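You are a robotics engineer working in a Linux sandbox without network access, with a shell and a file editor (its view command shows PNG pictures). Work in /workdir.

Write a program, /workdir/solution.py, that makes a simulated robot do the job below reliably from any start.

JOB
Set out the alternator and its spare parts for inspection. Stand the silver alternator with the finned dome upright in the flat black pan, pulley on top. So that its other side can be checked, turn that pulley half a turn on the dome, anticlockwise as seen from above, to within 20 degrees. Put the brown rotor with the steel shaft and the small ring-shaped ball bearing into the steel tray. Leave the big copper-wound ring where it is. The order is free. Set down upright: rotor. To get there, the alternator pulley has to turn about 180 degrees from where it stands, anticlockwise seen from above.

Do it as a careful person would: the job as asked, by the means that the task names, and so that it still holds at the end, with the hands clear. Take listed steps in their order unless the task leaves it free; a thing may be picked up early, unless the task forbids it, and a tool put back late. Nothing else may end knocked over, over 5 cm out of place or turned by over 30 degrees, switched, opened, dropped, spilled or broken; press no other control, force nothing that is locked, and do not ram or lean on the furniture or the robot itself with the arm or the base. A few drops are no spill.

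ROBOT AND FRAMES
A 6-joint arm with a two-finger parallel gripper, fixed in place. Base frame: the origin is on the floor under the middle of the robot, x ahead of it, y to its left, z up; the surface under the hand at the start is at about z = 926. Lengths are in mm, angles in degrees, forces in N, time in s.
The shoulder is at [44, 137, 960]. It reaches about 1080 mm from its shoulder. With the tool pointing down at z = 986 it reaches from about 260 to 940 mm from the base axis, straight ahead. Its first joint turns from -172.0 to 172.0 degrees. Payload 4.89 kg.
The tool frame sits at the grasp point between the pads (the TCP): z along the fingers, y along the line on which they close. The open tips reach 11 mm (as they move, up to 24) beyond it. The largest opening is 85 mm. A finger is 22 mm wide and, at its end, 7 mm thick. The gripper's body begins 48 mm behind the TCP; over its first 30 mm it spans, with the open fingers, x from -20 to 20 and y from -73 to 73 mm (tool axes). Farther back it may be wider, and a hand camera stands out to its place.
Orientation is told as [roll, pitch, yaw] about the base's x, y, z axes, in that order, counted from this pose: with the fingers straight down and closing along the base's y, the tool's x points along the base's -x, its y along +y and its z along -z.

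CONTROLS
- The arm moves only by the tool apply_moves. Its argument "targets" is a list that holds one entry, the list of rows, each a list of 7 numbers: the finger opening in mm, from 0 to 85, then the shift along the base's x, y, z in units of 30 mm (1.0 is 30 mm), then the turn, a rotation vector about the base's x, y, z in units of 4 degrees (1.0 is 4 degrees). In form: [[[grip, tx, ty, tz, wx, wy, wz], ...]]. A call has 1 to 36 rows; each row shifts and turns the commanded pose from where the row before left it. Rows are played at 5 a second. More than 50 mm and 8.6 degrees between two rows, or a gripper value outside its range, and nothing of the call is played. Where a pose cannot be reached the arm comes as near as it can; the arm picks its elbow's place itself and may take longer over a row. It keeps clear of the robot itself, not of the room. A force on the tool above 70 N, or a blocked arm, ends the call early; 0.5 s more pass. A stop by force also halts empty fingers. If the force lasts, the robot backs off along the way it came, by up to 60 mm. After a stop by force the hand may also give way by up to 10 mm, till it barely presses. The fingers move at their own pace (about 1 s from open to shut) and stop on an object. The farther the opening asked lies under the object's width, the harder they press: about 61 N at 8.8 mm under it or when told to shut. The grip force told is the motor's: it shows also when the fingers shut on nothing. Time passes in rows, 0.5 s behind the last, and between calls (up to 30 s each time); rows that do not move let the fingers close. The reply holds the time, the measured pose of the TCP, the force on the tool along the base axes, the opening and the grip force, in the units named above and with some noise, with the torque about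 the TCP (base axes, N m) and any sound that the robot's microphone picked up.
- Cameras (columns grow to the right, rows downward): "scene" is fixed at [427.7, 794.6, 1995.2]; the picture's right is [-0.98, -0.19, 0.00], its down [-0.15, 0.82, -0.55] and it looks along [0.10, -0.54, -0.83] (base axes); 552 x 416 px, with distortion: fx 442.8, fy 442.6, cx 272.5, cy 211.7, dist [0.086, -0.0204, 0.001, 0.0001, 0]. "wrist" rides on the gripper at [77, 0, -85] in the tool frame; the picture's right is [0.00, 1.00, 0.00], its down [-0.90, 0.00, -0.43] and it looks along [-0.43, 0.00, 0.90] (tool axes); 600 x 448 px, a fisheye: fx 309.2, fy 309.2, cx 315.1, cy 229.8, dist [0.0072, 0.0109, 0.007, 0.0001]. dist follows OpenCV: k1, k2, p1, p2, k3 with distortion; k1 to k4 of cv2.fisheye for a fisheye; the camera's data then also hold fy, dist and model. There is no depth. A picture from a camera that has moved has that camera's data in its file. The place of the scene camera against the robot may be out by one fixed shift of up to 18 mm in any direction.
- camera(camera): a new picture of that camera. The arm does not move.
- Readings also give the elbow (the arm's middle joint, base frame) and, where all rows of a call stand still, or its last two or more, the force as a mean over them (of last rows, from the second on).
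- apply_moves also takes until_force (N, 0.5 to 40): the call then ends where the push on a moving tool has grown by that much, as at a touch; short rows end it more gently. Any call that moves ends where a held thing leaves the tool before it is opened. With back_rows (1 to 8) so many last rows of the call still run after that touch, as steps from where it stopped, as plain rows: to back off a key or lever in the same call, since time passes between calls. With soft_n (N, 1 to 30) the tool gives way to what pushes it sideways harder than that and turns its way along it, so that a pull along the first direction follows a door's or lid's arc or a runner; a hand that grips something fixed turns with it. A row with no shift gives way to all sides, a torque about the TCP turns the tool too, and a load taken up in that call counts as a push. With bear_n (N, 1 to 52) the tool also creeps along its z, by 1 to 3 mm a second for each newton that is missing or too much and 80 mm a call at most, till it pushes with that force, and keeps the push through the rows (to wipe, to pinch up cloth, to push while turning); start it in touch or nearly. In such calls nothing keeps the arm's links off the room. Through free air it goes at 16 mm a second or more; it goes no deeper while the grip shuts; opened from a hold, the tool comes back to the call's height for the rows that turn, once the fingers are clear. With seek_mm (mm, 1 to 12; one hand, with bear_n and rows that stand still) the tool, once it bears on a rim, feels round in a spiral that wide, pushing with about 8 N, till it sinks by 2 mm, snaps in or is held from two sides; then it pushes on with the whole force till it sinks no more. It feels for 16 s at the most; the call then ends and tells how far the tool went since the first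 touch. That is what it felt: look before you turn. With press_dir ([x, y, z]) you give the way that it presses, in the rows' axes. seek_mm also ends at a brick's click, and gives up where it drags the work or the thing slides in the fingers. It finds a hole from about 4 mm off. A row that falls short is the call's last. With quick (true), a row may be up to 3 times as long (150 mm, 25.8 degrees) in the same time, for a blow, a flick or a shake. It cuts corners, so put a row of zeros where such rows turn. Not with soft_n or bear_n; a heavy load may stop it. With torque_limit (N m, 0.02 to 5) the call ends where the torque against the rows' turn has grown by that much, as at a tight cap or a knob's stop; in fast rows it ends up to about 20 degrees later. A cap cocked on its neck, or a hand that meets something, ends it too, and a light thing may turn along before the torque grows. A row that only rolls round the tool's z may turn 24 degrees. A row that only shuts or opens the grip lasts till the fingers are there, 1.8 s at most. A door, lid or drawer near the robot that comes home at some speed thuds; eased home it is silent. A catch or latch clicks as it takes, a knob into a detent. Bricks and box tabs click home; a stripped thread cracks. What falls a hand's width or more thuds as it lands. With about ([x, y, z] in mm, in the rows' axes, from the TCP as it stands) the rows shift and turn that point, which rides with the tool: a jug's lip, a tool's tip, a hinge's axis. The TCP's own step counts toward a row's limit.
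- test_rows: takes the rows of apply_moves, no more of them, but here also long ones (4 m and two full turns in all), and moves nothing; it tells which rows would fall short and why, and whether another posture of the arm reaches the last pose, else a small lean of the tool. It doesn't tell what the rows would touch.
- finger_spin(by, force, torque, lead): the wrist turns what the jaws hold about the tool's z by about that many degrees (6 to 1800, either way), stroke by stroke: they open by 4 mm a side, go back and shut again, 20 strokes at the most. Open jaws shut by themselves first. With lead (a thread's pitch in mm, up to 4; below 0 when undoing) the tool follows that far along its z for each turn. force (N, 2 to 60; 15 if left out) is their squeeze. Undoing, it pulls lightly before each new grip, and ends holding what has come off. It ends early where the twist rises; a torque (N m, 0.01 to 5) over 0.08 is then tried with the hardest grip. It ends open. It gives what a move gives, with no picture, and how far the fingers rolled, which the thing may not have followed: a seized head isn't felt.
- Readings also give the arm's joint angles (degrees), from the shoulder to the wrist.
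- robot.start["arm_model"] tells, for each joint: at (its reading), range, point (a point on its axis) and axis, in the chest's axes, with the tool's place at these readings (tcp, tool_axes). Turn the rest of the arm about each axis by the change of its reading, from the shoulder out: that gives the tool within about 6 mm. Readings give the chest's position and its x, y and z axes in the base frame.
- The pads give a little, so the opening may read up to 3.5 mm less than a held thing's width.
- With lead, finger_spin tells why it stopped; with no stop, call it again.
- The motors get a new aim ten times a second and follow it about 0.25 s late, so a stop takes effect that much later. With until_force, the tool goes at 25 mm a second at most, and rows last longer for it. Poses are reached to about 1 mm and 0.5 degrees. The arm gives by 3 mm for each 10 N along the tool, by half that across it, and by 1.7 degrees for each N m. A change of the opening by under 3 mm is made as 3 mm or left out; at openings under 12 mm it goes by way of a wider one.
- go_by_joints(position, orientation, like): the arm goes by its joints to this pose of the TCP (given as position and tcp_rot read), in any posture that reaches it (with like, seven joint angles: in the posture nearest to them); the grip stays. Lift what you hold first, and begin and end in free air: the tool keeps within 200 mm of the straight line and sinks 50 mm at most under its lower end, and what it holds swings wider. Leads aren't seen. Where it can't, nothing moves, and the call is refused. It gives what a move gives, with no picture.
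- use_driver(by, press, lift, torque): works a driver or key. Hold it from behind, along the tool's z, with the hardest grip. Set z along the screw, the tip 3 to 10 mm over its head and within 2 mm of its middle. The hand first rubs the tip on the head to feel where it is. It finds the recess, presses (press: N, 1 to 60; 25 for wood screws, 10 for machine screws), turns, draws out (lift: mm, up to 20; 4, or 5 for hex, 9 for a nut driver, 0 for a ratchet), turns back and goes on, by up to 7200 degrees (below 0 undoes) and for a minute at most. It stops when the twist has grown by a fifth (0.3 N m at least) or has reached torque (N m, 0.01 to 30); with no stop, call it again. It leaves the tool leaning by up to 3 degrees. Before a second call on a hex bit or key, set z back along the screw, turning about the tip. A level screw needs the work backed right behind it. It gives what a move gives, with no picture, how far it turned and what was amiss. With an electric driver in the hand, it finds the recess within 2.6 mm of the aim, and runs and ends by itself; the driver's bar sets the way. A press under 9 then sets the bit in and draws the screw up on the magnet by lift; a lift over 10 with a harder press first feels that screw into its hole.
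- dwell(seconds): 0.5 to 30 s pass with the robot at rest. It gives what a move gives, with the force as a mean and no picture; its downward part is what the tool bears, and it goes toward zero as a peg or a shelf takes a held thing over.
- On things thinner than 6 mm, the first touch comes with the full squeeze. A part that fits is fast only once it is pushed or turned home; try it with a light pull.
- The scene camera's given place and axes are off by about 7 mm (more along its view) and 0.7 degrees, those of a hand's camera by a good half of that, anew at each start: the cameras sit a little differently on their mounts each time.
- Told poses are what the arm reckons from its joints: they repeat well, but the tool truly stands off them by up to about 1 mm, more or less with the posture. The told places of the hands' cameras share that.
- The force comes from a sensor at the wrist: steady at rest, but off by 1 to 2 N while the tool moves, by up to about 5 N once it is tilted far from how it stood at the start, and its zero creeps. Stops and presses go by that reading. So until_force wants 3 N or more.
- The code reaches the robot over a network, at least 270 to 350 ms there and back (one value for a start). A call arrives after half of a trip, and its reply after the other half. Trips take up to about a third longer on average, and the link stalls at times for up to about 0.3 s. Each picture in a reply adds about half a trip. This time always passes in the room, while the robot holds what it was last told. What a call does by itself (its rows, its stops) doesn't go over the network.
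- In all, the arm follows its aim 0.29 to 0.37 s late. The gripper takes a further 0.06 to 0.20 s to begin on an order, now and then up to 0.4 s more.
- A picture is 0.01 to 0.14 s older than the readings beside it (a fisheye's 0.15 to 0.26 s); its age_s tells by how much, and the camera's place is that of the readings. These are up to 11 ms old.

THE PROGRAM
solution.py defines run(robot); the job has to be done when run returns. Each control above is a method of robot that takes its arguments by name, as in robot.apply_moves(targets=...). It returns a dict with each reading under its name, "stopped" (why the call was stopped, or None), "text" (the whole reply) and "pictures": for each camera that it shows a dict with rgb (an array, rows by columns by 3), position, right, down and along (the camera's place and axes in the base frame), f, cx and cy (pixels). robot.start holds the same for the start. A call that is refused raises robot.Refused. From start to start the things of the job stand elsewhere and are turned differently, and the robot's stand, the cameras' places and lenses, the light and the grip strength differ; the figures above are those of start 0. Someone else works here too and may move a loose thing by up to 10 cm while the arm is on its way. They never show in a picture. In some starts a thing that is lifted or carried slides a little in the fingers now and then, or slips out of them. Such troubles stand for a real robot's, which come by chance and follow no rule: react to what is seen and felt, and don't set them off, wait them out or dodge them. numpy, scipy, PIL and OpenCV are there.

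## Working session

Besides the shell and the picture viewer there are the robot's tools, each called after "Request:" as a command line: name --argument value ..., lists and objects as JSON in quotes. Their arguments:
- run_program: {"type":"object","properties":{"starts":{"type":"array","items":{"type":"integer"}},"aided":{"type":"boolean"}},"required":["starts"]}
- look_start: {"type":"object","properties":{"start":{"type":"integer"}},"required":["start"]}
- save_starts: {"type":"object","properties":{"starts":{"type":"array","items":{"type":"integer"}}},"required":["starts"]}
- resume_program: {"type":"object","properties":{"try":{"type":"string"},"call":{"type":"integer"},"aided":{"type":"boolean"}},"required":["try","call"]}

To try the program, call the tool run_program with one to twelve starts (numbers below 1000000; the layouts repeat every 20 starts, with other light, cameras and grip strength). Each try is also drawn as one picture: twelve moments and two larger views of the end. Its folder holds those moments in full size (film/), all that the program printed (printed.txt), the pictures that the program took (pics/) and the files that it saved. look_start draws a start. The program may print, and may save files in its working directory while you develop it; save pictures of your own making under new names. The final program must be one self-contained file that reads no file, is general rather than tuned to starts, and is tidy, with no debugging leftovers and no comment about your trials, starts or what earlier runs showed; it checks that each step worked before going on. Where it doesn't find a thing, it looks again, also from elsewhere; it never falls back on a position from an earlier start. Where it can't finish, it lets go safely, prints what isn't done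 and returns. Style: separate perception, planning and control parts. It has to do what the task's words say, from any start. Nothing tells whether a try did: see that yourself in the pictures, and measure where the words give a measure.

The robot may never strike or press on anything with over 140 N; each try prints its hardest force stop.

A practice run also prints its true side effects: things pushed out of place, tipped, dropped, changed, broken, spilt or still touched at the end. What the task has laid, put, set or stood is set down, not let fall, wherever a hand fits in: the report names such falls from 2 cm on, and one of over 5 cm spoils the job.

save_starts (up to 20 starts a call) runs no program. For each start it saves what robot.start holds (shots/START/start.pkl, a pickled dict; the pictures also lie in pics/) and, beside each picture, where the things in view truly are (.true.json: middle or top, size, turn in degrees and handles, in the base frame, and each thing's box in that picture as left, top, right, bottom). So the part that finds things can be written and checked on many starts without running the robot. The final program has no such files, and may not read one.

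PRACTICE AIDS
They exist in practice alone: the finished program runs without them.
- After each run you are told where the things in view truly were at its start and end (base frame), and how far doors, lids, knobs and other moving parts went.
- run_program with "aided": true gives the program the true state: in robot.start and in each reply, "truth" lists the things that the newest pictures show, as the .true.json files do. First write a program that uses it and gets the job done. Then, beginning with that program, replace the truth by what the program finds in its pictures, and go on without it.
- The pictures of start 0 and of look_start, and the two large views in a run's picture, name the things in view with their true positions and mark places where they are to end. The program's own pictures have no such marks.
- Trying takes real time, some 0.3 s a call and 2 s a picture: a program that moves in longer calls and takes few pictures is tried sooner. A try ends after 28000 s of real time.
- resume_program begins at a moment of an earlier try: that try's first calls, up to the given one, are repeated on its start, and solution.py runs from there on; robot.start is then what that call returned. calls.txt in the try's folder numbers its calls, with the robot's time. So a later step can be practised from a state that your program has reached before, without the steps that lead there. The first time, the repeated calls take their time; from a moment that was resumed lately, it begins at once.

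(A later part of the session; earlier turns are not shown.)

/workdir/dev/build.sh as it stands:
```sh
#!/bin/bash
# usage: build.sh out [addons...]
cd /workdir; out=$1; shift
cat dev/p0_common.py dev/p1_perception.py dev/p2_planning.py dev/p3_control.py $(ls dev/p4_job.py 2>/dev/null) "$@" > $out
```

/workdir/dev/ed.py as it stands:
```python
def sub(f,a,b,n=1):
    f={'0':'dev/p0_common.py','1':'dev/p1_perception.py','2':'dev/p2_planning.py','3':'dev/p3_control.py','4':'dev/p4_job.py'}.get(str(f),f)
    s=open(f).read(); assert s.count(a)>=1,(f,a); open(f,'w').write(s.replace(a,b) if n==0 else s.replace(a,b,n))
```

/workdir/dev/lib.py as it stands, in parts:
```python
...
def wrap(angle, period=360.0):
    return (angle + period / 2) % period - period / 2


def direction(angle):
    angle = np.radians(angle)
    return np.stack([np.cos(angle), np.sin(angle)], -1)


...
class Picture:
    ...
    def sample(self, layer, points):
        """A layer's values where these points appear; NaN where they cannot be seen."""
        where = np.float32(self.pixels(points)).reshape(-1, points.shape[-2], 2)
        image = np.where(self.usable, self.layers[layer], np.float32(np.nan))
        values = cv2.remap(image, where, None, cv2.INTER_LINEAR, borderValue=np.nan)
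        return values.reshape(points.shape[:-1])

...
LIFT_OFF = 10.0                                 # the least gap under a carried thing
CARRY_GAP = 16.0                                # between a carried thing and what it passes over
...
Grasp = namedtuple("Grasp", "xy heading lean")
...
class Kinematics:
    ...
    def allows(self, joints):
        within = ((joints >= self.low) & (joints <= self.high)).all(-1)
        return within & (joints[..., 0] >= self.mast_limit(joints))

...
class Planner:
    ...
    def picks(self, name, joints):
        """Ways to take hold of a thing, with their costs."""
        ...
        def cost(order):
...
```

Request:
run_program --starts '[134,135,136,120,130,132,123,127,133,137,138,139]' --aided true

```text
start 134: the program ran to its end; ended at 367 s after 173 calls; force stops 0; side effects: none; picture: runs/014_start134/film.png
truly, at the start (base frame, mm): alternator middle [613.0, -798.0, 986.0], turned -88.0 degrees; drip pan top [425.0, -386.0, 926.0], turned -137.0 degrees; alternator pulley middle [613.0, -798.0, 1065.0], turned to -0.0 degrees (shut 0.0, open 360.0); alternator rotor middle [706.0, -511.0, 967.0], turned 122.0 degrees; tray far top [679.0, -94.0, 926.0], turned 105.0 degrees; ball bearing middle [1063.0, -386.0, 929.0], turned -121.0 degrees; drip pan middle [425.0, -386.0, 937.0], turned -137.0 degrees
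truly, at the end (base frame, mm): alternator middle [428.0, -386.0, 990.0], turned -89.0 degrees; alternator pulley middle [428.0, -386.0, 1069.0], turned to 181.4 degrees (shut 0.0, open 360.0); alternator rotor middle [683.0, -109.0, 971.0], turned 126.0 degrees; ball bearing middle [671.0, -27.0, 933.0], turned -56.0 degrees; drip pan middle [425.0, -386.0, 937.0], turned -137.0 degrees
truly, parts that move: alternator pulley turns from 0 (shut) to 360 (open) degrees: -0 at the start, -2.7 to 181.4 on the way, 181.4 at the end
Setback in putting the bearing into the tray: the bearing slipped out of the fingers.
Setback in standing the alternator in the pan: the alternator slipped out of the fingers.
All is set out.

start 135: the program ran to its end; ended at 321 s after 136 calls; force stops 0; side effects: none; picture: runs/014_start135/film.png
truly, at the start (base frame, mm): alternator middle [104.0, -958.0, 985.0], turned 38.0 degrees; drip pan top [245.0, -508.0, 925.0], turned -78.0 degrees; alternator pulley middle [104.0, -958.0, 1064.0], turned to -0.0 degrees (shut 0.0, open 360.0); alternator rotor middle [387.0, -832.0, 965.0], turned -176.0 degrees; tray far top [524.0, -385.0, 925.0], turned -95.0 degrees; ball bearing middle [592.0, -814.0, 927.0], turned 111.0 degrees
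truly, at the end (base frame, mm): alternator middle [246.0, -504.0, 989.0], turned 38.0 degrees; alternator pulley middle [246.0, -504.0, 1068.0], turned to 177.7 degrees (shut 0.0, open 360.0); alternator rotor middle [524.0, -369.0, 969.0], turned -106.0 degrees; tray far top [524.0, -385.0, 925.0], turned -95.0 degrees; ball bearing middle [518.0, -443.0, 931.0], turned 120.0 degrees; drip pan middle [245.0, -508.0, 936.0], turned -78.0 degrees; steel parts tray middle [524.0, -385.0, 941.0], turned -95.0 degrees
truly, parts that move: alternator pulley turns from 0 (shut) to 360 (open) degrees: -0 at the start, -2.8 to 177.7 on the way, 177.7 at the end
All is set out.

start 136: the program ran to its end; ended at 307 s after 136 calls; force stops 0; side effects: none; picture: runs/014_start136/film.png
truly, at the start (base frame, mm): alternator middle [559.0, -845.0, 992.0], turned 102.0 degrees; drip pan top [179.0, -627.0, 932.0], turned -36.0 degrees; alternator pulley middle [559.0, -845.0, 1072.0], turned to -0.0 degrees (shut 0.0, open 360.0); alternator rotor middle [686.0, -630.0, 973.0], turned 52.0 degrees; tray far top [597.0, -135.0, 932.0], turned -137.0 degrees; ball bearing middle [933.0, -308.0, 935.0], turned -104.0 degrees; drip pan middle [179.0, -627.0, 943.0], turned -36.0 degrees
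truly, at the end (base frame, mm): alternator middle [180.0, -624.0, 996.0], turned 103.0 degrees; alternator pulley middle [180.0, -624.0, 1076.0], turned to 182.4 degrees (shut 0.0, open 360.0); alternator rotor middle [608.0, -122.0, 977.0], turned 73.0 degrees; tray far top [597.0, -135.0, 932.0], turned -137.0 degrees; ball bearing middle [554.0, -185.0, 939.0], turned -170.0 degrees; drip pan middle [179.0, -627.0, 943.0], turned -36.0 degrees
truly, parts that move: alternator pulley turns from 0 (shut) to 360 (open) degrees: -0 at the start, -0 to 182.4 on the way, 182.4 at the end
All is set out.

start 120: the program ran to its end; ended at 379 s after 146 calls; force stops 0; side effects: none; picture: runs/014_start120/film.png
truly, at the start (base frame, mm): alternator middle [390.0, 358.0, 990.0], turned -170.0 degrees; drip pan top [912.0, 382.0, 930.0], turned 76.0 degrees; alternator pulley middle [390.0, 358.0, 1069.0], turned to -0.0 degrees (shut 0.0, open 360.0); alternator rotor middle [394.0, 86.0, 970.0], turned 142.0 degrees; tray far top [982.0, -117.0, 930.0], turned -13.0 degrees; ball bearing middle [717.0, -178.0, 933.0], turned -8.0 degrees
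truly, at the end (base frame, mm): alternator middle [877.0, 306.0, 994.0], turned 174.0 degrees; drip pan top [912.0, 382.0, 930.0], turned 76.0 degrees; alternator pulley middle [877.0, 306.0, 1073.0], turned to 180.2 degrees (shut 0.0, open 360.0); alternator rotor middle [1007.0, -120.0, 974.0], turned 128.0 degrees; tray far top [982.0, -117.0, 930.0], turned -13.0 degrees; ball bearing middle [916.0, -103.0, 937.0], turned -25.0 degrees; drip pan middle [912.0, 382.0, 941.0], turned 76.0 degrees
truly, parts that move: alternator pulley turns from 0 (shut) to 360 (open) degrees: -0 at the start, -2.6 to 180.3 on the way, 180.2 at the end; bench four top drawer slides from 0 (shut) to 357 (open) mm: 0 at the start, 0 to 0 on the way, 0 at the end
All is set out.

start 130: the program ran to its end; ended at 350 s after 152 calls; force stops 0; side effects: none; picture: runs/014_start130/film.png
truly, at the start (base frame, mm): alternator middle [931.0, -578.0, 987.0], turned 31.0 degrees; drip pan top [572.0, -473.0, 927.0], turned -178.0 degrees; alternator pulley middle [931.0, -578.0, 1067.0], turned to -0.0 degrees (shut 0.0, open 360.0); alternator rotor middle [621.0, -207.0, 968.0], turned -98.0 degrees; tray far top [540.0, 86.0, 927.0], turned -92.0 degrees; ball bearing middle [865.0, 102.0, 930.0], turned -95.0 degrees; drip pan middle [572.0, -473.0, 938.0], turned -178.0 degrees
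truly, at the end (base frame, mm): alternator middle [573.0, -473.0, 991.0], turned 34.0 degrees; alternator pulley middle [573.0, -473.0, 1071.0], turned to 179.7 degrees (shut 0.0, open 360.0); alternator rotor middle [540.0, 78.0, 972.0], turned -81.0 degrees; tray far top [540.0, 86.0, 927.0], turned -92.0 degrees; drip pan middle [572.0, -473.0, 938.0], turned -178.0 degrees
truly, parts that move: alternator pulley turns from 0 (shut) to 360 (open) degrees: -0 at the start, -0 to 179.7 on the way, 179.7 at the end
Setback in putting the bearing into the tray: the fingers closed to 0 mm, which is not the bearing.
All is set out.

start 132: the program ran to its end; ended at 340 s after 152 calls; force stops 0; side effects: none; picture: runs/014_start132/film.png
truly, at the start (base frame, mm): alternator middle [684.0, -838.0, 990.0], turned 142.0 degrees; drip pan top [381.0, -464.0, 930.0], turned -130.0 degrees; alternator pulley middle [684.0, -838.0, 1069.0], turned to -0.0 degrees (shut 0.0, open 360.0); alternator rotor middle [715.0, -534.0, 971.0], turned -90.0 degrees; tray far top [568.0, -128.0, 930.0], turned 70.0 degrees; ball bearing middle [738.0, -272.0, 933.0], turned 154.0 degrees; steel parts tray middle [568.0, -128.0, 946.0], turned 70.0 degrees; drip pan middle [381.0, -464.0, 941.0], turned -130.0 degrees
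truly, at the end (base frame, mm): alternator middle [380.0, -461.0, 994.0], turned 153.0 degrees; alternator pulley middle [380.0, -461.0, 1073.0], turned to 182.0 degrees (shut 0.0, open 360.0); alternator rotor middle [572.0, -122.0, 975.0], turned -100.0 degrees; tray far top [568.0, -128.0, 930.0], turned 70.0 degrees; ball bearing middle [545.0, -191.0, 937.0], turned -148.0 degrees; drip pan middle [381.0, -464.0, 941.0], turned -130.0 degrees
truly, parts that move: alternator pulley turns from 0 (shut) to 360 (open) degrees: -0 at the start, -0.1 to 182 on the way, 182 at the end
Setback in putting the bearing into the tray: the bearing slipped out of the fingers.
All is set out.

start 123: the program ran to its end; ended at 365 s after 154 calls; force stops 0; side effects: none; picture: runs/014_start123/film.png
truly, at the start (base frame, mm): alternator middle [399.0, -810.0, 992.0], turned 127.0 degrees; drip pan top [39.0, -664.0, 932.0], turned 35.0 degrees; alternator pulley middle [399.0, -810.0, 1072.0], turned to -0.0 degrees (shut 0.0, open 360.0); alternator rotor middle [589.0, -719.0, 973.0], turned -5.0 degrees; tray far top [423.0, -297.0, 932.0], turned -84.0 degrees; ball bearing middle [799.0, -496.0, 935.0], turned -108.0 degrees
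truly, at the end (base frame, mm): alternator middle [40.0, -665.0, 996.0], turned 99.0 degrees; alternator pulley middle [40.0, -665.0, 1076.0], turned to 177.7 degrees (shut 0.0, open 360.0); alternator rotor middle [424.0, -312.0, 977.0], turned -55.0 degrees; ball bearing middle [417.0, -229.0, 939.0], turned -42.0 degrees; drip pan middle [39.0, -664.0, 943.0], turned 35.0 degrees
truly, parts that move: alternator pulley turns from 0 (shut) to 360 (open) degrees: -0 at the start, -0.6 to 177.7 on the way, 177.7 at the end
Setback in putting the bearing into the tray: the bearing slipped out of the fingers.
All is set out.

start 127: the program ran to its end; ended at 288 s after 135 calls; force stops 0; side effects: none; picture: runs/014_start127/film.png
truly, at the start (base frame, mm): alternator middle [665.0, -675.0, 990.0], turned -96.0 degrees; drip pan top [361.0, -352.0, 930.0], turned -118.0 degrees; alternator pulley middle [665.0, -675.0, 1069.0], turned to -0.0 degrees (shut 0.0, open 360.0); alternator rotor middle [873.0, -372.0, 970.0], turned -152.0 degrees; tray far top [760.0, 79.0, 930.0], turned -131.0 degrees; ball bearing middle [940.0, 217.0, 932.0], turned -29.0 degrees; drip pan middle [361.0, -352.0, 941.0], turned -118.0 degrees
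truly, at the end (base frame, mm): alternator middle [360.0, -352.0, 994.0], turned -107.0 degrees; alternator pulley middle [360.0, -352.0, 1073.0], turned to 179.2 degrees (shut 0.0, open 360.0); alternator rotor middle [749.0, 67.0, 974.0], turned -153.0 degrees; tray far top [760.0, 79.0, 930.0], turned -131.0 degrees; ball bearing middle [814.0, 99.0, 936.0], turned -28.0 degrees; drip pan middle [362.0, -352.0, 941.0], turned -118.0 degrees
truly, parts that move: alternator pulley turns from 0 (shut) to 360 (open) degrees: -0 at the start, -0.1 to 179.2 on the way, 179.2 at the end
All is set out.

start 133: the program ran to its end; ended at 308 s after 136 calls; force stops 0; side effects: none; picture: runs/014_start133/film.png
truly, at the start (base frame, mm): alternator middle [484.0, -765.0, 998.0], turned 36.0 degrees; drip pan top [314.0, -484.0, 938.0], turned -136.0 degrees; alternator pulley middle [484.0, -765.0, 1077.0], turned to -0.0 degrees (shut 0.0, open 360.0); alternator rotor middle [615.0, -530.0, 979.0], turned 127.0 degrees; tray far top [674.0, -124.0, 938.0], turned 40.0 degrees; ball bearing middle [627.0, -318.0, 941.0], turned 134.0 degrees; drip pan middle [314.0, -484.0, 949.0], turned -136.0 degrees
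truly, at the end (base frame, mm): alternator middle [311.0, -482.0, 1002.0], turned 29.0 degrees; alternator pulley middle [311.0, -482.0, 1081.0], turned to 180.6 degrees (shut 0.0, open 360.0); alternator rotor middle [686.0, -112.0, 983.0], turned 69.0 degrees; tray far top [674.0, -124.0, 938.0], turned 40.0 degrees; ball bearing middle [619.0, -167.0, 945.0], turned 88.0 degrees; drip pan middle [314.0, -484.0, 949.0], turned -136.0 degrees
truly, parts that move: alternator pulley turns from 0 (shut) to 360 (open) degrees: -0 at the start, -0.7 to 180.6 on the way, 180.6 at the end
All is set out.

start 137: the program ran to its end; ended at 340 s after 148 calls; force stops 0; side effects: none; picture: runs/014_start137/film.png
truly, at the start (base frame, mm): alternator middle [345.0, -871.0, 985.0], turned 36.0 degrees; drip pan top [97.0, -631.0, 925.0], turned -143.0 degrees; alternator pulley middle [345.0, -871.0, 1064.0], turned to -0.0 degrees (shut 0.0, open 360.0); alternator rotor middle [774.0, -717.0, 966.0], turned 43.0 degrees; tray far top [549.0, -280.0, 925.0], turned 126.0 degrees; ball bearing middle [887.0, -328.0, 928.0], turned -146.0 degrees; steel parts tray middle [549.0, -280.0, 941.0], turned 126.0 degrees
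truly, at the end (base frame, mm): alternator middle [100.0, -629.0, 989.0], turned 41.0 degrees; alternator pulley middle [100.0, -629.0, 1068.0], turned to 180.1 degrees (shut 0.0, open 360.0); alternator rotor middle [561.0, -293.0, 970.0], turned 107.0 degrees; tray far top [549.0, -280.0, 925.0], turned 126.0 degrees; ball bearing middle [508.0, -226.0, 932.0], turned -158.0 degrees; drip pan middle [97.0, -631.0, 936.0], turned -143.0 degrees
truly, parts that move: alternator pulley turns from 0 (shut) to 360 (open) degrees: -0 at the start, -0.3 to 180.1 on the way, 180.1 at the end
Setback in putting the rotor into the tray: the rotor is not where it was measured.
All is set out.

start 138: the program ran to its end; ended at 309 s after 136 calls; force stops 0; side effects: none; picture: runs/014_start138/film.png
truly, at the start (base frame, mm): alternator middle [646.0, -810.0, 996.0], turned -19.0 degrees; drip pan top [331.0, -421.0, 936.0], turned 36.0 degrees; alternator pulley middle [646.0, -810.0, 1075.0], turned to -0.0 degrees (shut 0.0, open 360.0); alternator rotor middle [659.0, -533.0, 976.0], turned -145.0 degrees; tray far top [681.0, -34.0, 936.0], turned -1.0 degrees; ball bearing middle [992.0, -369.0, 938.0], turned 124.0 degrees; drip pan middle [331.0, -421.0, 947.0], turned 36.0 degrees
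truly, at the end (base frame, mm): alternator middle [329.0, -416.0, 1000.0], turned -14.0 degrees; alternator pulley middle [329.0, -416.0, 1079.0], turned to 177.7 degrees (shut 0.0, open 360.0); alternator rotor middle [672.0, -29.0, 980.0], turned -162.0 degrees; tray far top [681.0, -34.0, 936.0], turned -1.0 degrees; ball bearing middle [748.0, -25.0, 942.0], turned 164.0 degrees; drip pan middle [331.0, -421.0, 947.0], turned 36.0 degrees
truly, parts that move: alternator pulley turns from 0 (shut) to 360 (open) degrees: -0 at the start, -0 to 177.7 on the way, 177.7 at the end
All is set out.

start 139: the program ran to its end; ended at 315 s after 136 calls; force stops 0; side effects: none; picture: runs/014_start139/film.png
truly, at the start (base frame, mm): alternator middle [586.0, -852.0, 993.0], turned -13.0 degrees; drip pan top [300.0, -515.0, 933.0], turned -125.0 degrees; alternator pulley middle [586.0, -852.0, 1072.0], turned to -0.0 degrees (shut 0.0, open 360.0); alternator rotor middle [714.0, -560.0, 973.0], turned -166.0 degrees; tray far top [603.0, -184.0, 933.0], turned 31.0 degrees; ball bearing middle [1034.0, -339.0, 936.0], turned 114.0 degrees
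truly, at the end (base frame, mm): alternator middle [299.0, -513.0, 997.0], turned -7.0 degrees; alternator pulley middle [299.0, -513.0, 1076.0], turned to 179.0 degrees (shut 0.0, open 360.0); alternator rotor middle [596.0, -187.0, 977.0], turned -168.0 degrees; tray far top [603.0, -184.0, 933.0], turned 31.0 degrees; ball bearing middle [669.0, -163.0, 940.0], turned 130.0 degrees; drip pan middle [300.0, -515.0, 944.0], turned -125.0 degrees
truly, parts that move: alternator pulley turns from 0 (shut) to 360 (open) degrees: -0 at the start, -0.4 to 179 on the way, 179 at the end
All is set out.
```

```bash
cd /workdir && for s in 134 132 123; do echo == $s; grep -n -B14 -A6 "PRINT Setback" runs/014_start$s/log.txt | cut -c1-230 | head -48; done
```

```text
== 134
64-42 apply 26  t 101.2 [1005.5, -366.8, 994.7] [-0.3, 47.1, 161.9] F [-0.2, 2.2, 0.3] T [-0.26, 0.02, -0.21] w 85.3 0.2  
65-43 apply 3  t 102.7 [1005.4, -366.8, 994.8] [-0.3, 47.1, 161.9] F [-0.26, 2.09, 0.47] T [-0.23, 0.02, -0.18] w 85.3 0.1  
66-44 camera {'camera': 'wrist'}
67-45 apply 14 {'until_force': 10} t 107.0 [1054.3, -382.1, 946.4] [-0.3, 47.0, 161.9] F [-0.1, 2.8, 0.7] T [-0.3, 0.08, -0.27] w 66.4 0.1  
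68-46 apply 3  t 109.1 [1054.3, -382.2, 946.8] [0.0, 46.9, 162.1] F [0.21, 2.08, 1.46] T [-0.18, 0.23, -0.2] w 47.2 49.6  
69-   >> take_hold ('bearing', Grasp(xy=array([1064.3, -385.7]), heading=np.int64(-18), lean=np.int64(47)))
70-47 apply 5  t 111.0 [1054.0, -382.1, 956.7] [0.0, 46.9, 162.1] F [0.2, 2.0, -0.7] T [-0.23, 0.08, -0.22] w 47.2 50.0  
71-      TRUE ball bearing [1063.0, -386.0, 939.0, -121.0, 0, 0]
72-48 apply 3  t 112.5 [1054.0, -382.1, 956.6] [0.0, 46.9, 162.1] F [0.24, 2.19, -0.69] T [-0.24, 0.12, -0.23] w 47.2 50.0  
73-49 apply 4  t 114.5 [1054.3, -382.0, 969.5] [0.1, 46.9, 162.1] F [-0.4, 2.6, -1.6] T [-0.33, -0.07, -0.26] w 47.2 49.9  
74-      TRUE ball bearing [1064.0, -385.0, 951.0, -121.0, 0, 0]
75-50 apply 19  t 117.6 [869.1, -206.5, 1003.1] [0.3, 47.5, 165.5] F [0.4, 1.3, 0.5] T [-0.15, 0.09, -0.14] w 16.8 0.8 stopped in row 12: the held thing left the tool; the commanded pose is now the measured one 
76-      TRUE ball bearing [937.0, -251.0, 929.0, -111.0, 0, 0]
77-51 apply 3  t 119.1 [869.2, -206.5, 1003.0] [0.3, 47.5, 165.5] F [0.37, 1.92, 0.02] T [-0.24, 0.05, -0.24] w 0.0 41.8  
78:PRINT Setback in putting the bearing into the tray: the bearing slipped out of the fingers.
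79-52 apply 3  t 121.6 [869.2, -206.5, 1003.0] [0.3, 47.5, 165.5] F [0.4, 1.92, -0.01] T [-0.22, 0.02, -0.21] w 65.9 0.1  
80-53 apply 7  t 123.9 [819.6, -193.2, 1050.5] [0.3, 47.5, 165.5] F [0.3, 2.2, -0.2] T [-0.27, 0.04, -0.25] w 65.9 0.0  
81-54 apply 10  t 126.8 [619.3, -82.4, 1196.1] [0.0, 10.1, 169.9] F [0.6, 0.2, -1.3] T [-0.04, 0.06, -0.01] w 85.3 0.0  
82-55 apply 3  t 128.3 [619.6, -82.6, 1195.8] [0.0, 10.0, 169.9] F [0.62, 0.05, -1.14] T [-0.04, 0.05, -0.03] w 85.3 0.0  
83-56 camera {'camera': 'wrist'}
84-   >> study ('tray', True, (array([680.1, -93. ]), -74.5, 'ERR', array([1.1, 1. ])), 30, 0.0)
--
159-109 apply 3  t 236.1 [553.9, -720.2, 1177.3] [0.1, 19.6, 130.0] F [0.15, 1.02, 0.18] T [-0.16, 0.04, -0.04] w 85.3 0.0  
160-110 camera {'camera': 'wrist'}
161-   >> study ('alternator', True, (array([ 613.5, -797.5]), 92.0, 'ERR', array([0.5, 0.5])), 31, 1.0)
162-   >> transfer ('alternator', (Grasp(xy=array([ 613.5, -797.5]), heading=np.int64(-48), lean=np.int64(31)), np.float64(31.04978550906122)), None)
163-111 apply 5  t 238.7 [589.7, -770.6, 1134.1] [0.1, 31.0, 132.0] F [1.0, 2.3, 1.0] T [-0.27, 0.19, -0.18] w 85.3 0.1  
164-112 apply 3  t 240.2 [589.8, -770.5, 1134.4] [0.1, 31.1, 131.9] F [0.47, 2.0, 0.69] T [-0.21, 0.12, -0.14] w 85.3 0.1  
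165-113 camera {'camera': 'wrist'}
166-114 apply 15 {'until_force': 10} t 244.6 [613.4, -798.0, 1074.3] [0.1, 31.1, 131.9] F [1.0, 2.1, 1.0] T [-0.23, 0.18, -0.16] w 85.3 0.0  
167-115 apply 3  t 246.9 [613.2, -798.3, 1074.3] [0.1, 31.1, 131.9] F [-0.3, 1.29, 0.82] T [-0.22, 0.18, -0.15] w 58.8 50.1  
168-   >> take_hold ('alternator', Grasp(xy=array([ 613.6, -797.6]), heading=np.int64(-48), lean=np.int64(31)))
169-116 apply 9  t 250.0 [613.4, -798.2, 1109.1] [0.0, 31.1, 131.9] F [1.2, 2.5, 0.1] T [-0.32, 0.15, -0.2] w 7.6 0.9 stopped in row 9: the held thing left the tool; the commanded pose is now the measured one 
170-      TRUE alternator [618.0, -804.0, 986.0, -88.0, 0, 0]
171-      TRUE alternator pulley [618.0, -804.0, 1065.0, 0, 0, -2.7]
172-117 apply 3  t 251.5 [613.4, -798.2, 1108.8] [0.0, 31.1, 131.9] F [1.32, 1.93, 0.4] T [-0.27, 0.19, -0.19] w 0.0 41.9  
173:PRINT Setback in standing the alternator in the pan: the alternator slipped out of the fingers.
174-118 apply 3  t 254.2 [613.4, -798.2, 1108.9] [0.0, 31.1, 131.9] F [1.35, 1.91, 0.41] T [-0.2, 0.18, -0.16] w 84.8 0.1  
175-119 apply 7  t 256.6 [589.9, -770.9, 1169.4] [0.0, 31.1, 131.9] F [1.9, 1.4, -0.8] T [-0.22, 0.2, -0.17] w 84.8 0.1  
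176-120 apply 15  t 260.5 [388.1, -339.1, 1285.7] [-0.1, 10.3, 130.2] F [-0.2, 0.5, -0.2] T [-0.09, -0.03, -0.02] w 84.8 0.1  
177-121 apply 3  t 262.0 [388.1, -339.2, 1285.7] [-0.1, 10.3, 130.2] F [-0.21, 0.66, -0.18] T [-0.11, 0.0, -0.03] w 84.8 0.3  
178-122 camera {'camera': 'wrist'}
179-   >> study ('pan', True, (array([ 426.5, -386.6]), 43.1, 'ERR', array([ 1.5, -0.6])), 31, 1.0)
== 132
61-   >> study ('bearing', True, (array([ 736.5, -270.7]), 0.0, 'ERR', array([-1.5,  1.3])), 25, 0.0)
62-   >> transfer ('bearing', (Grasp(xy=array([ 736.5, -270.7]), heading=np.int64(-12), lean=np.int64(0)), np.float64(3.776197148379448)), None)
63-41 apply 6  t 104.9 [736.3, -271.1, 1017.9] [-0.3, 0.0, 167.9] F [0.3, -0.5, 0.5] T [0.06, 0.02, 0.02] w 84.7 0.1  
64-42 apply 3  t 106.5 [736.3, -271.2, 1017.9] [-0.3, 0.0, 167.9] F [0.44, -0.54, 0.18] T [0.13, 0.01, 0.04] w 84.7 0.1  
65-43 camera {'camera': 'wrist'}
66-44 apply 14 {'until_force': 10} t 110.8 [736.3, -271.1, 948.1] [0.1, 0.1, 167.9] F [0.3, -0.5, 0.4] T [0.07, 0.02, 0.03] w 66.0 0.2  
67-45 apply 3  t 113.0 [736.3, -271.0, 948.3] [0.1, 0.1, 167.9] F [0.27, -0.28, 0.44] T [0.05, 0.04, 0.03] w 47.3 48.0  
68-   >> take_hold ('bearing', Grasp(xy=array([ 736.7, -270.7]), heading=np.int64(-12), lean=np.int64(0)))
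69-46 apply 5  t 115.0 [736.5, -271.1, 958.3] [0.1, 0.1, 167.9] F [0.3, 0.3, -1.4] T [-0.05, 0.02, 0.01] w 47.3 47.9  
70-      TRUE ball bearing [738.0, -272.0, 943.0, 154.0, 0, 0]
71-47 apply 3  t 116.6 [736.5, -271.1, 958.0] [0.1, 0.1, 167.9] F [0.08, 0.43, -1.26] T [-0.06, -0.01, 0.01] w 47.3 48.0  
72-48 apply 7  t 119.2 [736.5, -270.9, 1004.5] [0.1, 0.1, 167.9] F [0.5, 0.0, -0.1] T [0.01, 0.07, 0.0] w 35.7 1.1 stopped in row 7: the held thing left the tool; the commanded pose is now the measured one 
73-      TRUE ball bearing [737.0, -272.0, 933.0, 155.0, 0, 0]
74-49 apply 3  t 120.8 [736.6, -271.0, 1004.2] [0.1, 0.1, 167.9] F [0.51, -0.14, -0.01] T [0.04, 0.09, 0.0] w 0.0 36.9  
75:PRINT Setback in putting the bearing into the tray: the bearing slipped out of the fingers.
76-50 apply 3  t 123.4 [736.6, -271.0, 1004.2] [0.1, 0.1, 167.9] F [0.53, -0.14, 0.02] T [0.04, 0.08, -0.01] w 65.6 0.2  
77-51 apply 7  t 125.8 [736.7, -271.1, 1074.4] [0.1, 0.1, 167.9] F [0.4, -0.1, 0.2] T [0.01, 0.04, 0.0] w 65.6 0.0  
78-52 apply 10  t 128.8 [506.7, -116.9, 1198.0] [0.0, 9.9, 169.8] F [0.2, 0.1, 0.0] T [0.01, 0.01, -0.01] w 85.3 0.1  
79-53 apply 3  t 130.4 [506.8, -117.0, 1198.0] [0.0, 9.8, 169.8] F [0.38, -0.25, -0.04] T [0.07, 0.03, 0.0] w 85.3 0.1  
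80-54 camera {'camera': 'wrist'}
81-   >> study ('tray', True, (array([ 566.2, -127.5]), 70.1, 'ERR', array([-1.8,  0.5])), 25, 0.0)
== 123
63-41 apply 6  t 105.0 [794.5, -493.0, 1022.7] [-0.1, 4.1, 152.2] F [0.0, 0.5, -0.1] T [-0.07, 0.0, 0.01] w 85.1 0.0  
64-42 apply 3  t 106.7 [794.4, -493.0, 1022.3] [-0.2, 4.0, 152.2] F [0.3, 0.3, -0.47] T [-0.02, 0.07, 0.0] w 85.1 0.1  
65-43 camera {'camera': 'wrist'}
66-44 apply 15 {'until_force': 10} t 111.3 [798.4, -495.5, 951.5] [0.1, 3.9, 151.9] F [0.7, 0.3, -0.1] T [-0.03, 0.08, 0.0] w 66.5 0.0  
67-45 apply 3  t 113.6 [798.4, -495.5, 951.7] [0.2, 3.9, 151.9] F [0.56, 0.38, -0.06] T [-0.01, 0.03, 0.0] w 47.1 53.5  
68-   >> take_hold ('bearing', Grasp(xy=array([ 799.5, -495.9]), heading=np.int64(-28), lean=np.int64(4)))
69-46 apply 5  t 115.6 [798.6, -495.7, 961.5] [0.2, 3.9, 151.9] F [0.6, 0.0, -2.0] T [0.01, 0.07, -0.02] w 47.1 53.7  
70-      TRUE ball bearing [800.0, -496.0, 945.0, -108.0, 0, 0]
71-47 apply 3  t 117.2 [798.6, -495.7, 961.5] [0.2, 3.9, 151.9] F [0.57, 0.04, -1.98] T [0.0, 0.06, -0.02] w 47.1 53.8  
72-48 apply 7  t 119.8 [798.9, -495.7, 1008.2] [0.2, 3.9, 151.9] F [0.8, 0.5, -1.6] T [-0.05, 0.1, -0.03] w 47.1 54.2  
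73-      TRUE ball bearing [800.0, -496.0, 991.0, -108.0, 0, 0]
74-49 apply 17  t 123.9 [467.0, -357.3, 1008.5] [-0.2, 4.0, 137.1] F [0.3, 0.3, -0.4] T [-0.02, 0.05, -0.02] w 3.4 0.9 stopped in row 15: the held thing left the tool; the commanded pose is now the measured one 
75-      TRUE ball bearing [537.0, -362.0, 935.0, -112.0, 0, 0]
76-50 apply 3  t 125.5 [467.2, -357.2, 1008.5] [-0.2, 3.8, 137.0] F [0.3, 0.26, -0.5] T [-0.04, 0.05, -0.01] w 0.0 42.1  
77:PRINT Setback in putting the bearing into the tray: the bearing slipped out of the fingers.
78-51 apply 3  t 127.9 [467.2, -357.2, 1008.5] [-0.2, 3.8, 137.0] F [0.28, 0.23, -0.47] T [-0.05, 0.05, -0.02] w 65.7 0.0  
79-52 apply 7  t 130.4 [464.1, -354.4, 1078.5] [-0.2, 3.8, 137.0] F [0.3, 0.0, -0.9] T [0.0, 0.01, -0.03] w 65.7 0.0  
80-53 apply 7  t 132.8 [384.1, -248.5, 1201.3] [-0.2, 10.2, 129.9] F [1.0, -0.2, -0.9] T [0.03, 0.13, -0.03] w 85.1 0.1  
81-54 apply 3  t 134.4 [384.1, -248.6, 1201.3] [-0.2, 10.1, 130.0] F [0.93, -0.1, -0.85] T [-0.02, 0.11, -0.04] w 85.1 0.0  
82-55 camera {'camera': 'wrist'}
83-   >> study ('tray', True, (array([ 424.1, -295.7]), -84.4, 'ERR', array([1.1, 1.3])), 17, 0.0)
```

```bash
cd /workdir && for s in 137 130; do echo == $s; grep -n "TRUE alternator rotor\|TRUE ball\|PRINT\|transfer\|take_hold" runs/014_start$s/log.txt | cut -c1-200 ; done
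```

```text
== 137
4:      TRUE alternator rotor [774.0, -717.0, 966.0, 43.0, 0, 0]
6:      TRUE ball bearing [887.0, -328.0, 928.0, -146.0, 0, 0]
52:   >> transfer ('bearing', (Grasp(xy=array([ 887.4, -329.4]), heading=np.int64(-58), lean=np.int64(4)), np.float64(4.820324287380457)), None)
53:   >> transfer ('rotor', (Grasp(xy=array([ 774.1, -718.5]), heading=np.float64(-41.875), lean=np.int64(36)), np.float64(55.191095056683025)), None)
62:   >> transfer ('bearing', (Grasp(xy=array([ 887.7, -329.1]), heading=np.int64(-42), lean=np.int64(4)), np.float64(5.1726687021375195)), None)
68:   >> take_hold ('bearing', Grasp(xy=array([ 887.3, -328.8]), heading=np.int64(-42), lean=np.int64(4)))
70:      TRUE ball bearing [887.0, -328.0, 937.0, -146.0, 0, 0]
73:      TRUE ball bearing [887.0, -329.0, 983.0, -146.0, 1, 0]
75:      TRUE ball bearing [508.0, -225.0, 983.0, -158.0, 1, 0]
80:      TRUE ball bearing [508.0, -226.0, 932.0, -158.0, 0, 0]
96:   >> transfer ('rotor', (Grasp(xy=array([ 774.1, -718.2]), heading=np.float64(-41.875), lean=np.int64(36)), np.float64(57.15146971347707)), None)
97:   >> transfer ('rotor', (Grasp(xy=array([ 774.1, -718.2]), heading=np.float64(-41.875), lean=np.int64(36)), np.float64(57.15146971347707)), None)
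100:      TRUE alternator rotor [824.0, -660.0, 966.0, 44.0, 0, 0]
103:PRINT Setback in putting the rotor into the tray: the rotor is not where it was measured.
116:   >> transfer ('rotor', (Grasp(xy=array([ 824.4, -661.4]), heading=np.float64(-40.0), lean=np.int64(35)), np.float64(49.66447346523322)), None)
117:   >> transfer ('rotor', (Grasp(xy=array([ 824.4, -661.4]), heading=np.float64(-40.0), lean=np.int64(35)), np.float64(49.66447346523322)), None)
123:      TRUE alternator rotor [823.0, -660.0, 966.0, 49.0, 0, 0]
124:   >> take_hold ('rotor', Grasp(xy=array([ 824.4, -661. ]), heading=np.float64(-40.0), lean=np.int64(35)))
126:      TRUE alternator rotor [824.0, -661.0, 984.0, 49.0, 1, 0]
129:      TRUE alternator rotor [824.0, -661.0, 1022.0, 49.0, 1, 0]
131:      TRUE alternator rotor [559.0, -294.0, 1027.0, 106.0, 3, 0]
136:      TRUE alternator rotor [559.0, -294.0, 970.0, 106.0, 3, 0]
139:      TRUE alternator rotor [561.0, -293.0, 970.0, 107.0, 0, 0]
153:   >> transfer ('alternator', (Grasp(xy=array([ 344.4, -871.6]), heading=np.int64(-58), lean=np.int64(20)), np.float64(20.26083106024836)), None)
159:   >> take_hold ('alternator', Grasp(xy=array([ 344.7, -871.6]), heading=np.int64(-58), lean=np.int64(20)))
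194:   >> take_hold ('alternator', Grasp(xy=array([  99.2, -629.1]), heading=np.float64(305.0), lean=0))
223:PRINT All is set out.
== 130
4:      TRUE alternator rotor [621.0, -207.0, 968.0, -98.0, 0, 0]
6:      TRUE ball bearing [865.0, 102.0, 930.0, -95.0, 0, 0]
52:   >> transfer ('bearing', (Grasp(xy=array([864.6, 102.2]), heading=np.int64(24), lean=np.int64(0)), np.float64(2.7932297639504005)), None)
53:   >> transfer ('rotor', (Grasp(xy=array([ 622.2, -208.1]), heading=np.float64(-9.375), lean=np.int64(0)), np.float64(0.9434765636702772)), None)
62:   >> transfer ('bearing', (Grasp(xy=array([864.6, 102.4]), heading=np.int64(24), lean=np.int64(0)), np.float64(2.797153209444392)), None)
68:      TRUE ball bearing [793.0, 139.0, 930.0, -95.0, 0, 0]
72:PRINT Setback in putting the bearing into the tray: the fingers closed to 0 mm, which is not the bearing.
85:   >> transfer ('bearing', (Grasp(xy=array([792.9, 138.9]), heading=np.int64(24), lean=np.int64(0)), np.float64(2.7943791278120615)), None)
91:   >> take_hold ('bearing', Grasp(xy=array([792.7, 138.8]), heading=np.int64(24), lean=np.int64(0)))
93:      TRUE ball bearing [793.0, 139.0, 939.0, -95.0, 0, 0]
96:      TRUE ball bearing [793.0, 140.0, 986.0, -95.0, 1, 0]
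98:      TRUE ball bearing [541.0, 153.0, 986.0, -50.0, 1, 0]
103:      TRUE ball bearing [542.0, 154.0, 934.0, -50.0, 0, 0]
119:   >> transfer ('rotor', (Grasp(xy=array([ 622.6, -207.9]), heading=np.float64(-9.375), lean=np.int64(0)), np.float64(2.1544585994515697)), None)
120:   >> transfer ('rotor', (Grasp(xy=array([ 622.6, -207.9]), heading=np.float64(-9.375), lean=np.int64(0)), np.float64(2.1544585994515697)), None)
126:   >> take_hold ('rotor', Grasp(xy=array([ 621.7, -207.5]), heading=np.float64(-9.375), lean=np.int64(0)))
128:      TRUE alternator rotor [621.0, -208.0, 988.0, -99.0, 0, 0]
131:      TRUE alternator rotor [622.0, -208.0, 1034.0, -99.0, 0, 0]
133:      TRUE alternator rotor [540.0, 78.0, 1034.0, -81.0, 0, 0]
138:      TRUE alternator rotor [540.0, 78.0, 972.0, -81.0, 0, 0]
154:   >> transfer ('alternator', (Grasp(xy=array([ 930.3, -578.3]), heading=np.int64(-32), lean=np.int64(50)), np.float64(51.71695550504865)), None)
160:   >> take_hold ('alternator', Grasp(xy=array([ 930.3, -578. ]), heading=np.int64(-32), lean=np.int64(50)))
191:   >> take_hold ('alternator', Grasp(xy=array([ 573.4, -473. ]), heading=np.float64(335.0), lean=0))
220:PRINT All is set out.
```

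```bash
cd /workdir && dev/build.sh dev/clean.py && awk 'length>100{print FILENAME": "FNR": "length": "$0}' dev/p[0-4]_*.py; python -m pyflakes dev/clean.py 2>&1 | head; python - <<'E'
import ast,re,collections
src=open('dev/clean.py').read(); t=ast.parse(src)
names=collections.Counter(re.findall(r'[A-Za-z_]\w*',src))
for n in ast.walk(t):
    if isinstance(n,(ast.FunctionDef,ast.ClassDef)) and names[n.name]<2: print('unused def',n.name)
    if isinstance(n,ast.Name) and isinstance(n.ctx,ast.Store) and names[n.id]<2: print('unused',n.id,n.lineno)
    if isinstance(n,ast.Attribute) and isinstance(n.ctx,ast.Store) and names[n.attr]<2: print('unused attr',n.attr)
    if isinstance(n,ast.alias) and names[(n.asname or n.name)]<2: print('unused import',n.name)
    if isinstance(n,ast.FunctionDef):
        used={m.id for m in ast.walk(n) if isinstance(m,ast.Name) and isinstance(m.ctx,ast.Load)}
        for a in n.args.args:
            if a.arg not in used and a.arg!='self': print('unused arg',n.name,a.arg)
        for m in ast.walk(n):
            if isinstance(m,ast.Name) and isinstance(m.ctx,ast.Store) and m.id not in used and m.id!='_': print('unused local',n.name,m.id)
E
grep -n "truth\|open(\|pickle\|start [0-9]" dev/clean.py
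```

```text
dev/p0_common.py: 107: 101:     unsettled: set = field(default_factory=set)     # lifted, and not yet set down in their container
dev/p1_perception.py: 361: 101:     close_up = {"bearing": measure_bearing, "rotor": measure_rotor, "alternator": measure_alternator}
dev/p1_perception.py: 413: 101:         inner, outer = (picture.sample("red", pose.position + (side - shifts[:, None]) @ pose.axes.T)
dev/p2_planning.py: 124: 108:                  (bend + self.offset * side, bend, 58), (bend, wrist, 40), (wrist - 20 * side, knuckle, 40),
dev/p2_planning.py: 230: 101:         xy = grasp.xy - np.asarray(np.sign(grasp.lean) * ahead)[..., None] * direction(grasp.heading)
dev/p2_planning.py: 259: 101:         return Grasp(place.xy, heading, lean), np.where(self.kinematics.allows(lifted), cost, np.inf)
dev/p2_planning.py: 272: 103:         if name == "alternator":    # the body swivels under the pulley, so the ears may point anywhere
dev/p2_planning.py: 306: 103:             costs[(picks.lean == pick.lean) & (abs(wrap(picks.heading - pick.heading)) <= 90)] = np.inf
dev/p2_planning.py: 337: 105:             tops = np.where((abs(distance) if hollow else distance) < sweep, np.maximum(tops, top), tops)
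dev/p2_planning.py: 355: 103:             levels = droop + np.linspace(self.bench.height + LIFT_OFF, highest + CARRY_GAP + extra, 20)
python3.13: No module named pyflakes
```

View /workdir/runs/014_start130/film.png

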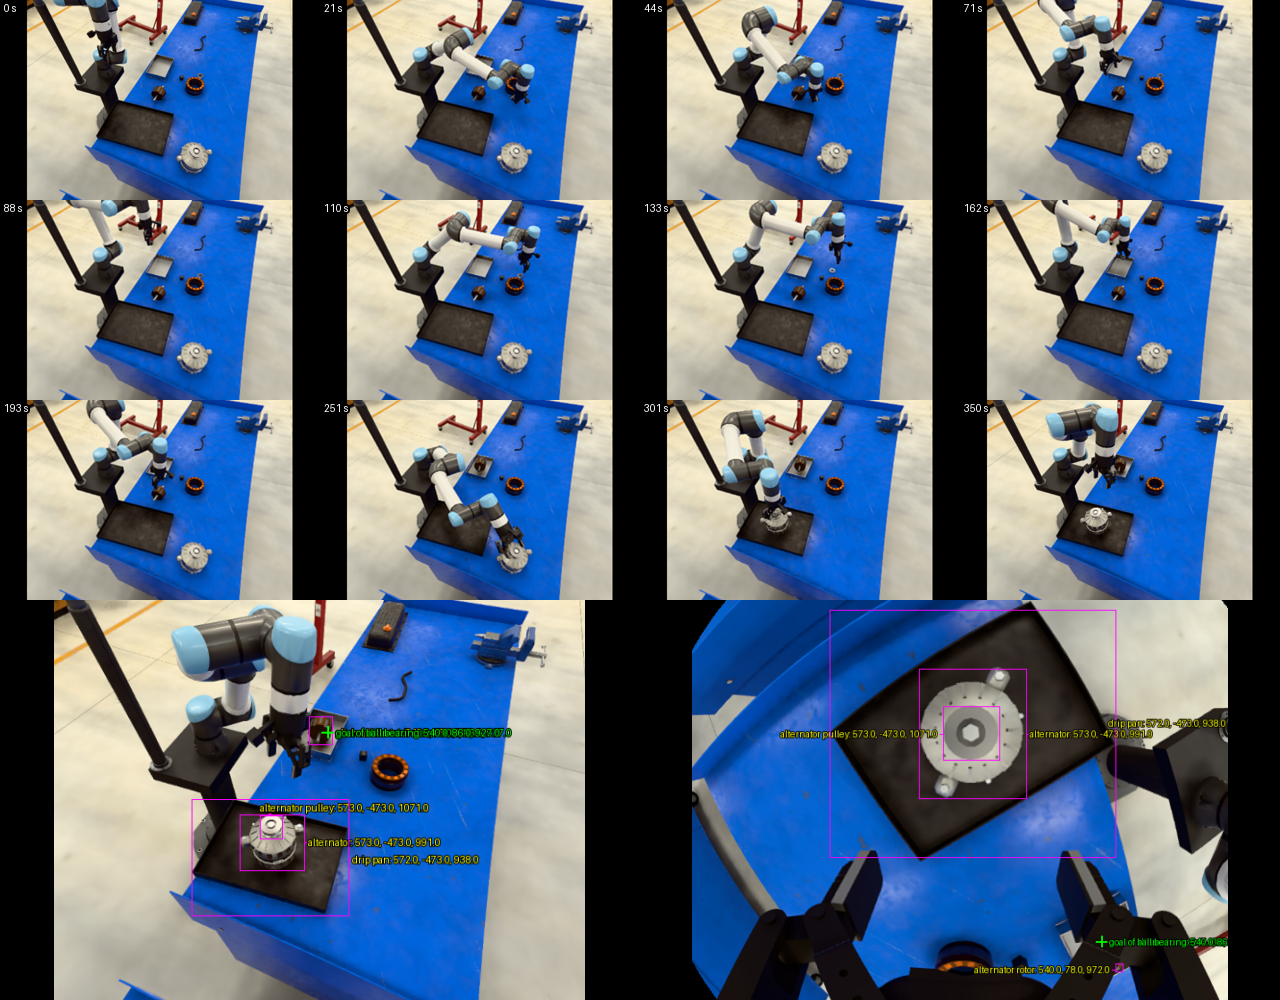

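```bash
cd /workdir && cp -r dev dev_bak14 2>/dev/null; python - <<'E'
import sys; sys.path.insert(0,'dev')
from ed import sub
sub(0,"# lifted, and not yet set down in their container","# lifted, but not yet set down where they belong")
sub(1,'''    close_up = {"bearing": measure_bearing, "rotor": measure_rotor, "alternator": measure_alternator}
''','''    close_up = {"bearing": measure_bearing, "rotor": measure_rotor,
                "alternator": measure_alternator}
''')
sub(1,'''        inner, outer = (picture.sample("red", pose.position + (side - shifts[:, None]) @ pose.axes.T)
                        for side in pairs)
''','''        placed = pose.position + (pairs[:, None] - shifts[:, None]) @ pose.axes.T
        inner, outer = (picture.sample("red", side) for side in placed)
''')
sub(2,'''                 (bend + self.offset * side, bend, 58), (bend, wrist, 40), (wrist - 20 * side, knuckle, 40),
                 (knuckle - 10 * link, centre, 41), (centre - 20 * z, centre + 60 * z, 42)]
''','''                 (bend + self.offset * side, bend, 58), (bend, wrist, 40),
                 (wrist - 20 * side, knuckle, 40), (knuckle - 10 * link, centre, 41),
                 (centre - 20 * z, centre + 60 * z, 42)]
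''')
sub(2,'''        xy = grasp.xy - np.asarray(np.sign(grasp.lean) * ahead)[..., None] * direction(grasp.heading)
''','''        ahead = np.asarray(np.sign(grasp.lean) * ahead)
        xy = grasp.xy - ahead[..., None] * direction(grasp.heading)
''')
sub(2,'''        return Grasp(place.xy, heading, lean), np.where(self.kinematics.allows(lifted), cost, np.inf)
''','''        cost[~self.kinematics.allows(lifted)] = np.inf
        return Grasp(place.xy, heading, lean), cost
''')
sub(2,"# the body swivels under the pulley, so the ears may point anywhere","# it swivels under the pulley, so its ears may point anywhere")
sub(2,'''            costs[(picks.lean == pick.lean) & (abs(wrap(picks.heading - pick.heading)) <= 90)] = np.inf
''','''            alike = (picks.lean == pick.lean) & (abs(wrap(picks.heading - pick.heading)) <= 90)
            costs[alike] = np.inf
''')
sub(2,'''            tops = np.where((abs(distance) if hollow else distance) < sweep, np.maximum(tops, top), tops)
''','''            passed = (abs(distance) if hollow else distance) < sweep
            tops[passed] = np.maximum(tops[passed], top)
''')
sub(2,'''            levels = droop + np.linspace(self.bench.height + LIFT_OFF, highest + CARRY_GAP + extra, 20)
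            levels = levels[:, None]
''','''            levels = np.linspace(self.bench.height + LIFT_OFF, highest + CARRY_GAP + extra, 20)
            levels = droop + levels[:, None]
''')
E
dev/build.sh dev/lib.py dev/dbg.py && dev/build.sh solution.py && awk 'length>100' solution.py; cat dev/t_plan.py | head -40; time python dev/t_plan.py 2>&1 | tail -24 | cut -c1-220
```

```text
import sys; sys.path.insert(0,'/workdir/dev')
from lib import *
for s in range(20):
    d=pickle.load(open(f'shots/{s}/start.pkl','rb')); K=Kinematics(d); B=Bench(); P=Planner(K,B)
    T={t['name']:t for t in json.load(open(f'shots/{s}/pics/000_scene.true.json'))['things'][::-1]}
    pic=Picture(d['pictures']['scene']); B.height=T['alternator']['foot_top_z'][0]; B.corners=find_bench(pic,B.height,K.base[:2],1400)
    for n, m in NAMES.items():
        if m in T: t=T[m]; B.places[n] = Place(np.array(t.get('centre', t.get('top')))[:2], t['yaw'])
    if 'stator' not in B.places:
        a,b=(spot_candidates(pic,n,B,K.base[:2],1250)[0].place.xy for n in('stator','tray')); B.places['stator']=Place(a-b+B.places['tray'].xy,0)
    q=np.delete(d['joint angles'],2); out=[]; t0=time.time()
    for n in P.tray_order(q)+['alternator']:
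        g,c=P.transfer(n,q)
        if g is None: out+=[n,'NONE']; continue
        dr,c2=P.drop(n,g)
        try: path=P.carry(n,g,dr); h=path.position[[0,20],2]-P.grasp_pose(n,g,B.height).position[2]
        except Setback: h='NOCARRY'
        box=B.places[DESTINATION[n]]
        out+=['|',n[:3],'lean',g.lean,'c',round(c-c2),round(c2),turned(dr.xy-box.xy,-box.yaw).round(),h]
        B.places[n]=Place(dr.xy,dr.heading+90)
    st=P.pulley_stroke(180,q)
    print(s,*out,'| st',st.lean,np.ptp(st.heading),round(time.time()-t0,1))
0 | bea lean 0 c 0 1 [-67.   0.] [56. 56.] | rot lean 32 c 33 13 [25.  0.] [66. 66.] | alt lean 14 c 16 9 [-84.  15.] [70. 70.] | st -20 90.0 38.2
1 | bea lean 0 c 0 2 [-67.   0.] [56. 56.] | rot lean 16 c 20 4 [17. -0.] [51.5 66. ] | alt lean 26 c 30 0 [-0.  0.] [45.4 70. ] | st 0 180.0 6.1
2 | bea lean 0 c 1 2 [67. -0.] [56. 56.] | rot lean 8 c 11 3 [-8.  9.] [66. 66.] | alt lean 0 c 0 3 [56.  0.] [70. 70.] | st -5 90.0 5.1
3 | bea lean 4 c 6 1 [-67.   0.] [56. 56.] | rot lean 12 c 13 4 [17.  0.] [58.7 66. ] | alt lean 12 c 14 1 [0. 0.] [43.5 70. ] | st 0 180.0 4.0
4 | bea lean 0 c 0 1 [-67.   0.] [56. 56.] | rot lean 31 c 37 2 [17. -0.] [34.5 66. ] | alt lean 39 c 40 1 [-0.  0.] [49.2 70. ] | st 0 180.0 5.7
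5 | bea lean 0 c 0 2 [-67.   0.] [56. 56.] | rot lean 2 c 2 6 [0. 9.] [66. 66.] | alt lean 0 c 0 5 [84. 15.] [70. 70.] | st 0 180.0 3.9
6 | bea lean 0 c 0 2 [-67.   0.] [56. 56.] | rot lean 14 c 18 1 [ 8. -0.] [51.5 66. ] | alt lean 33 c 36 0 [0. 0.] [51.1 70. ] | st 0 180.0 3.5
7 | bea lean 8 c 10 4 [-50.  26.] [56. 56.] | rot lean 12 c 14 1 [17.  0.] [63.6 66. ] | alt lean 18 c 20 0 [-0.  0.] [45.4 70. ] | st 0 180.0 3.6
8 | bea lean 0 c 0 1 [67.  0.] [56. 56.] | rot lean 10 c 11 7 [-8.  0.] [66. 66.] | alt lean 0 c 0 2 [-28. -15.] [70. 70.] | st -5 90.0 7.1
9 | bea lean 0 c 0 1 [-67.   0.] [56. 56.] | rot lean 24 c 30 1 [17. -0.] [46.6 66. ] | alt lean 28 c 30 0 [-0.  0.] [47.3 70. ] | st 0 180.0 6.4
10 | bea lean 0 c 1 2 [-67.  -0.] [56. 56.] | rot lean 0 c 1 1 [ 8. -0.] [66. 66.] | alt lean 51 c 55 0 [-0.  0.] [58.6 70. ] | st 0 180.0 4.4
11 | bea lean 0 c 0 2 [-67.   0.] [56. 56.] | rot lean 0 c 2 1 [8. 0.] [66. 66.] | alt lean 10 c 12 0 [0. 0.] [51.1 70. ] | st 0 180.0 3.2
12 | bea lean 0 c 0 4 [-67.  -0.] [78. 78.] | rot lean -2 c 4 1 [ 8. -0.] [66. 66.] | alt lean 51 c 56 0 [-0.  0.] [56.7 70. ] | st 0 180.0 4.7
13 | bea lean 0 c 0 1 [-67.   0.] [56. 56.] | rot lean 0 c 0 4 [17. -0.] [66. 66.] | alt lean 12 c 13 0 [-0.  0.] [43.5 70. ] | st 0 180.0 7.3
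14 | bea lean 47 c 68 2 [-59. -26.] [29.4 56. ] | rot lean 0 c 1 1 [8. 0.] [66. 66.] | alt lean 31 c 34 0 [-0.  0.] [47.3 70. ] | st 0 180.0 1.5
15 | bea lean 20 c 26 3 [59.  0.] [51.2 56. ] | rot lean 8 c 11 5 [-17.   0.] [46.6 66. ] | alt lean 28 c 32 0 [0. 0.] [47.3 70. ] | st 0 180.0 2.3
16 | bea lean 12 c 14 4 [67.  9.] [56. 56.] | rot lean 8 c 13 2 [-17.   0.] [53.9 66. ] | alt lean 36 c 38 1 [0. 0.] [51.1 70. ] | st 0 180.0 4.6
17 | bea lean 4 c 5 1 [-67.   0.] [56. 56.] | rot lean 36 c 52 3 [17.  0.] [63.6 66. ] | alt lean 20 c 22 1 [-0.  0.] [45.4 70. ] | st 0 180.0 4.8
18 | bea lean 28 c 33 2 [67.  9.] [51.2 56. ] | rot lean 0 c 0 1 [-8. -0.] [66. 66.] | alt lean 39 c 43 0 [0. 0.] [51.1 70. ] | st 0 180.0 4.9
19 | bea lean 37 c 42 1 [ 67. -18.] [56. 56.] | rot lean 4 c 6 1 [-8. -0.] [63.6 66. ] | alt lean 41 c 43 1 [-0.  0.] [54.8 70. ] | st 0 180.0 4.3
real	2m12.152s
user	2m10.937s
sys	0m1.844s
```

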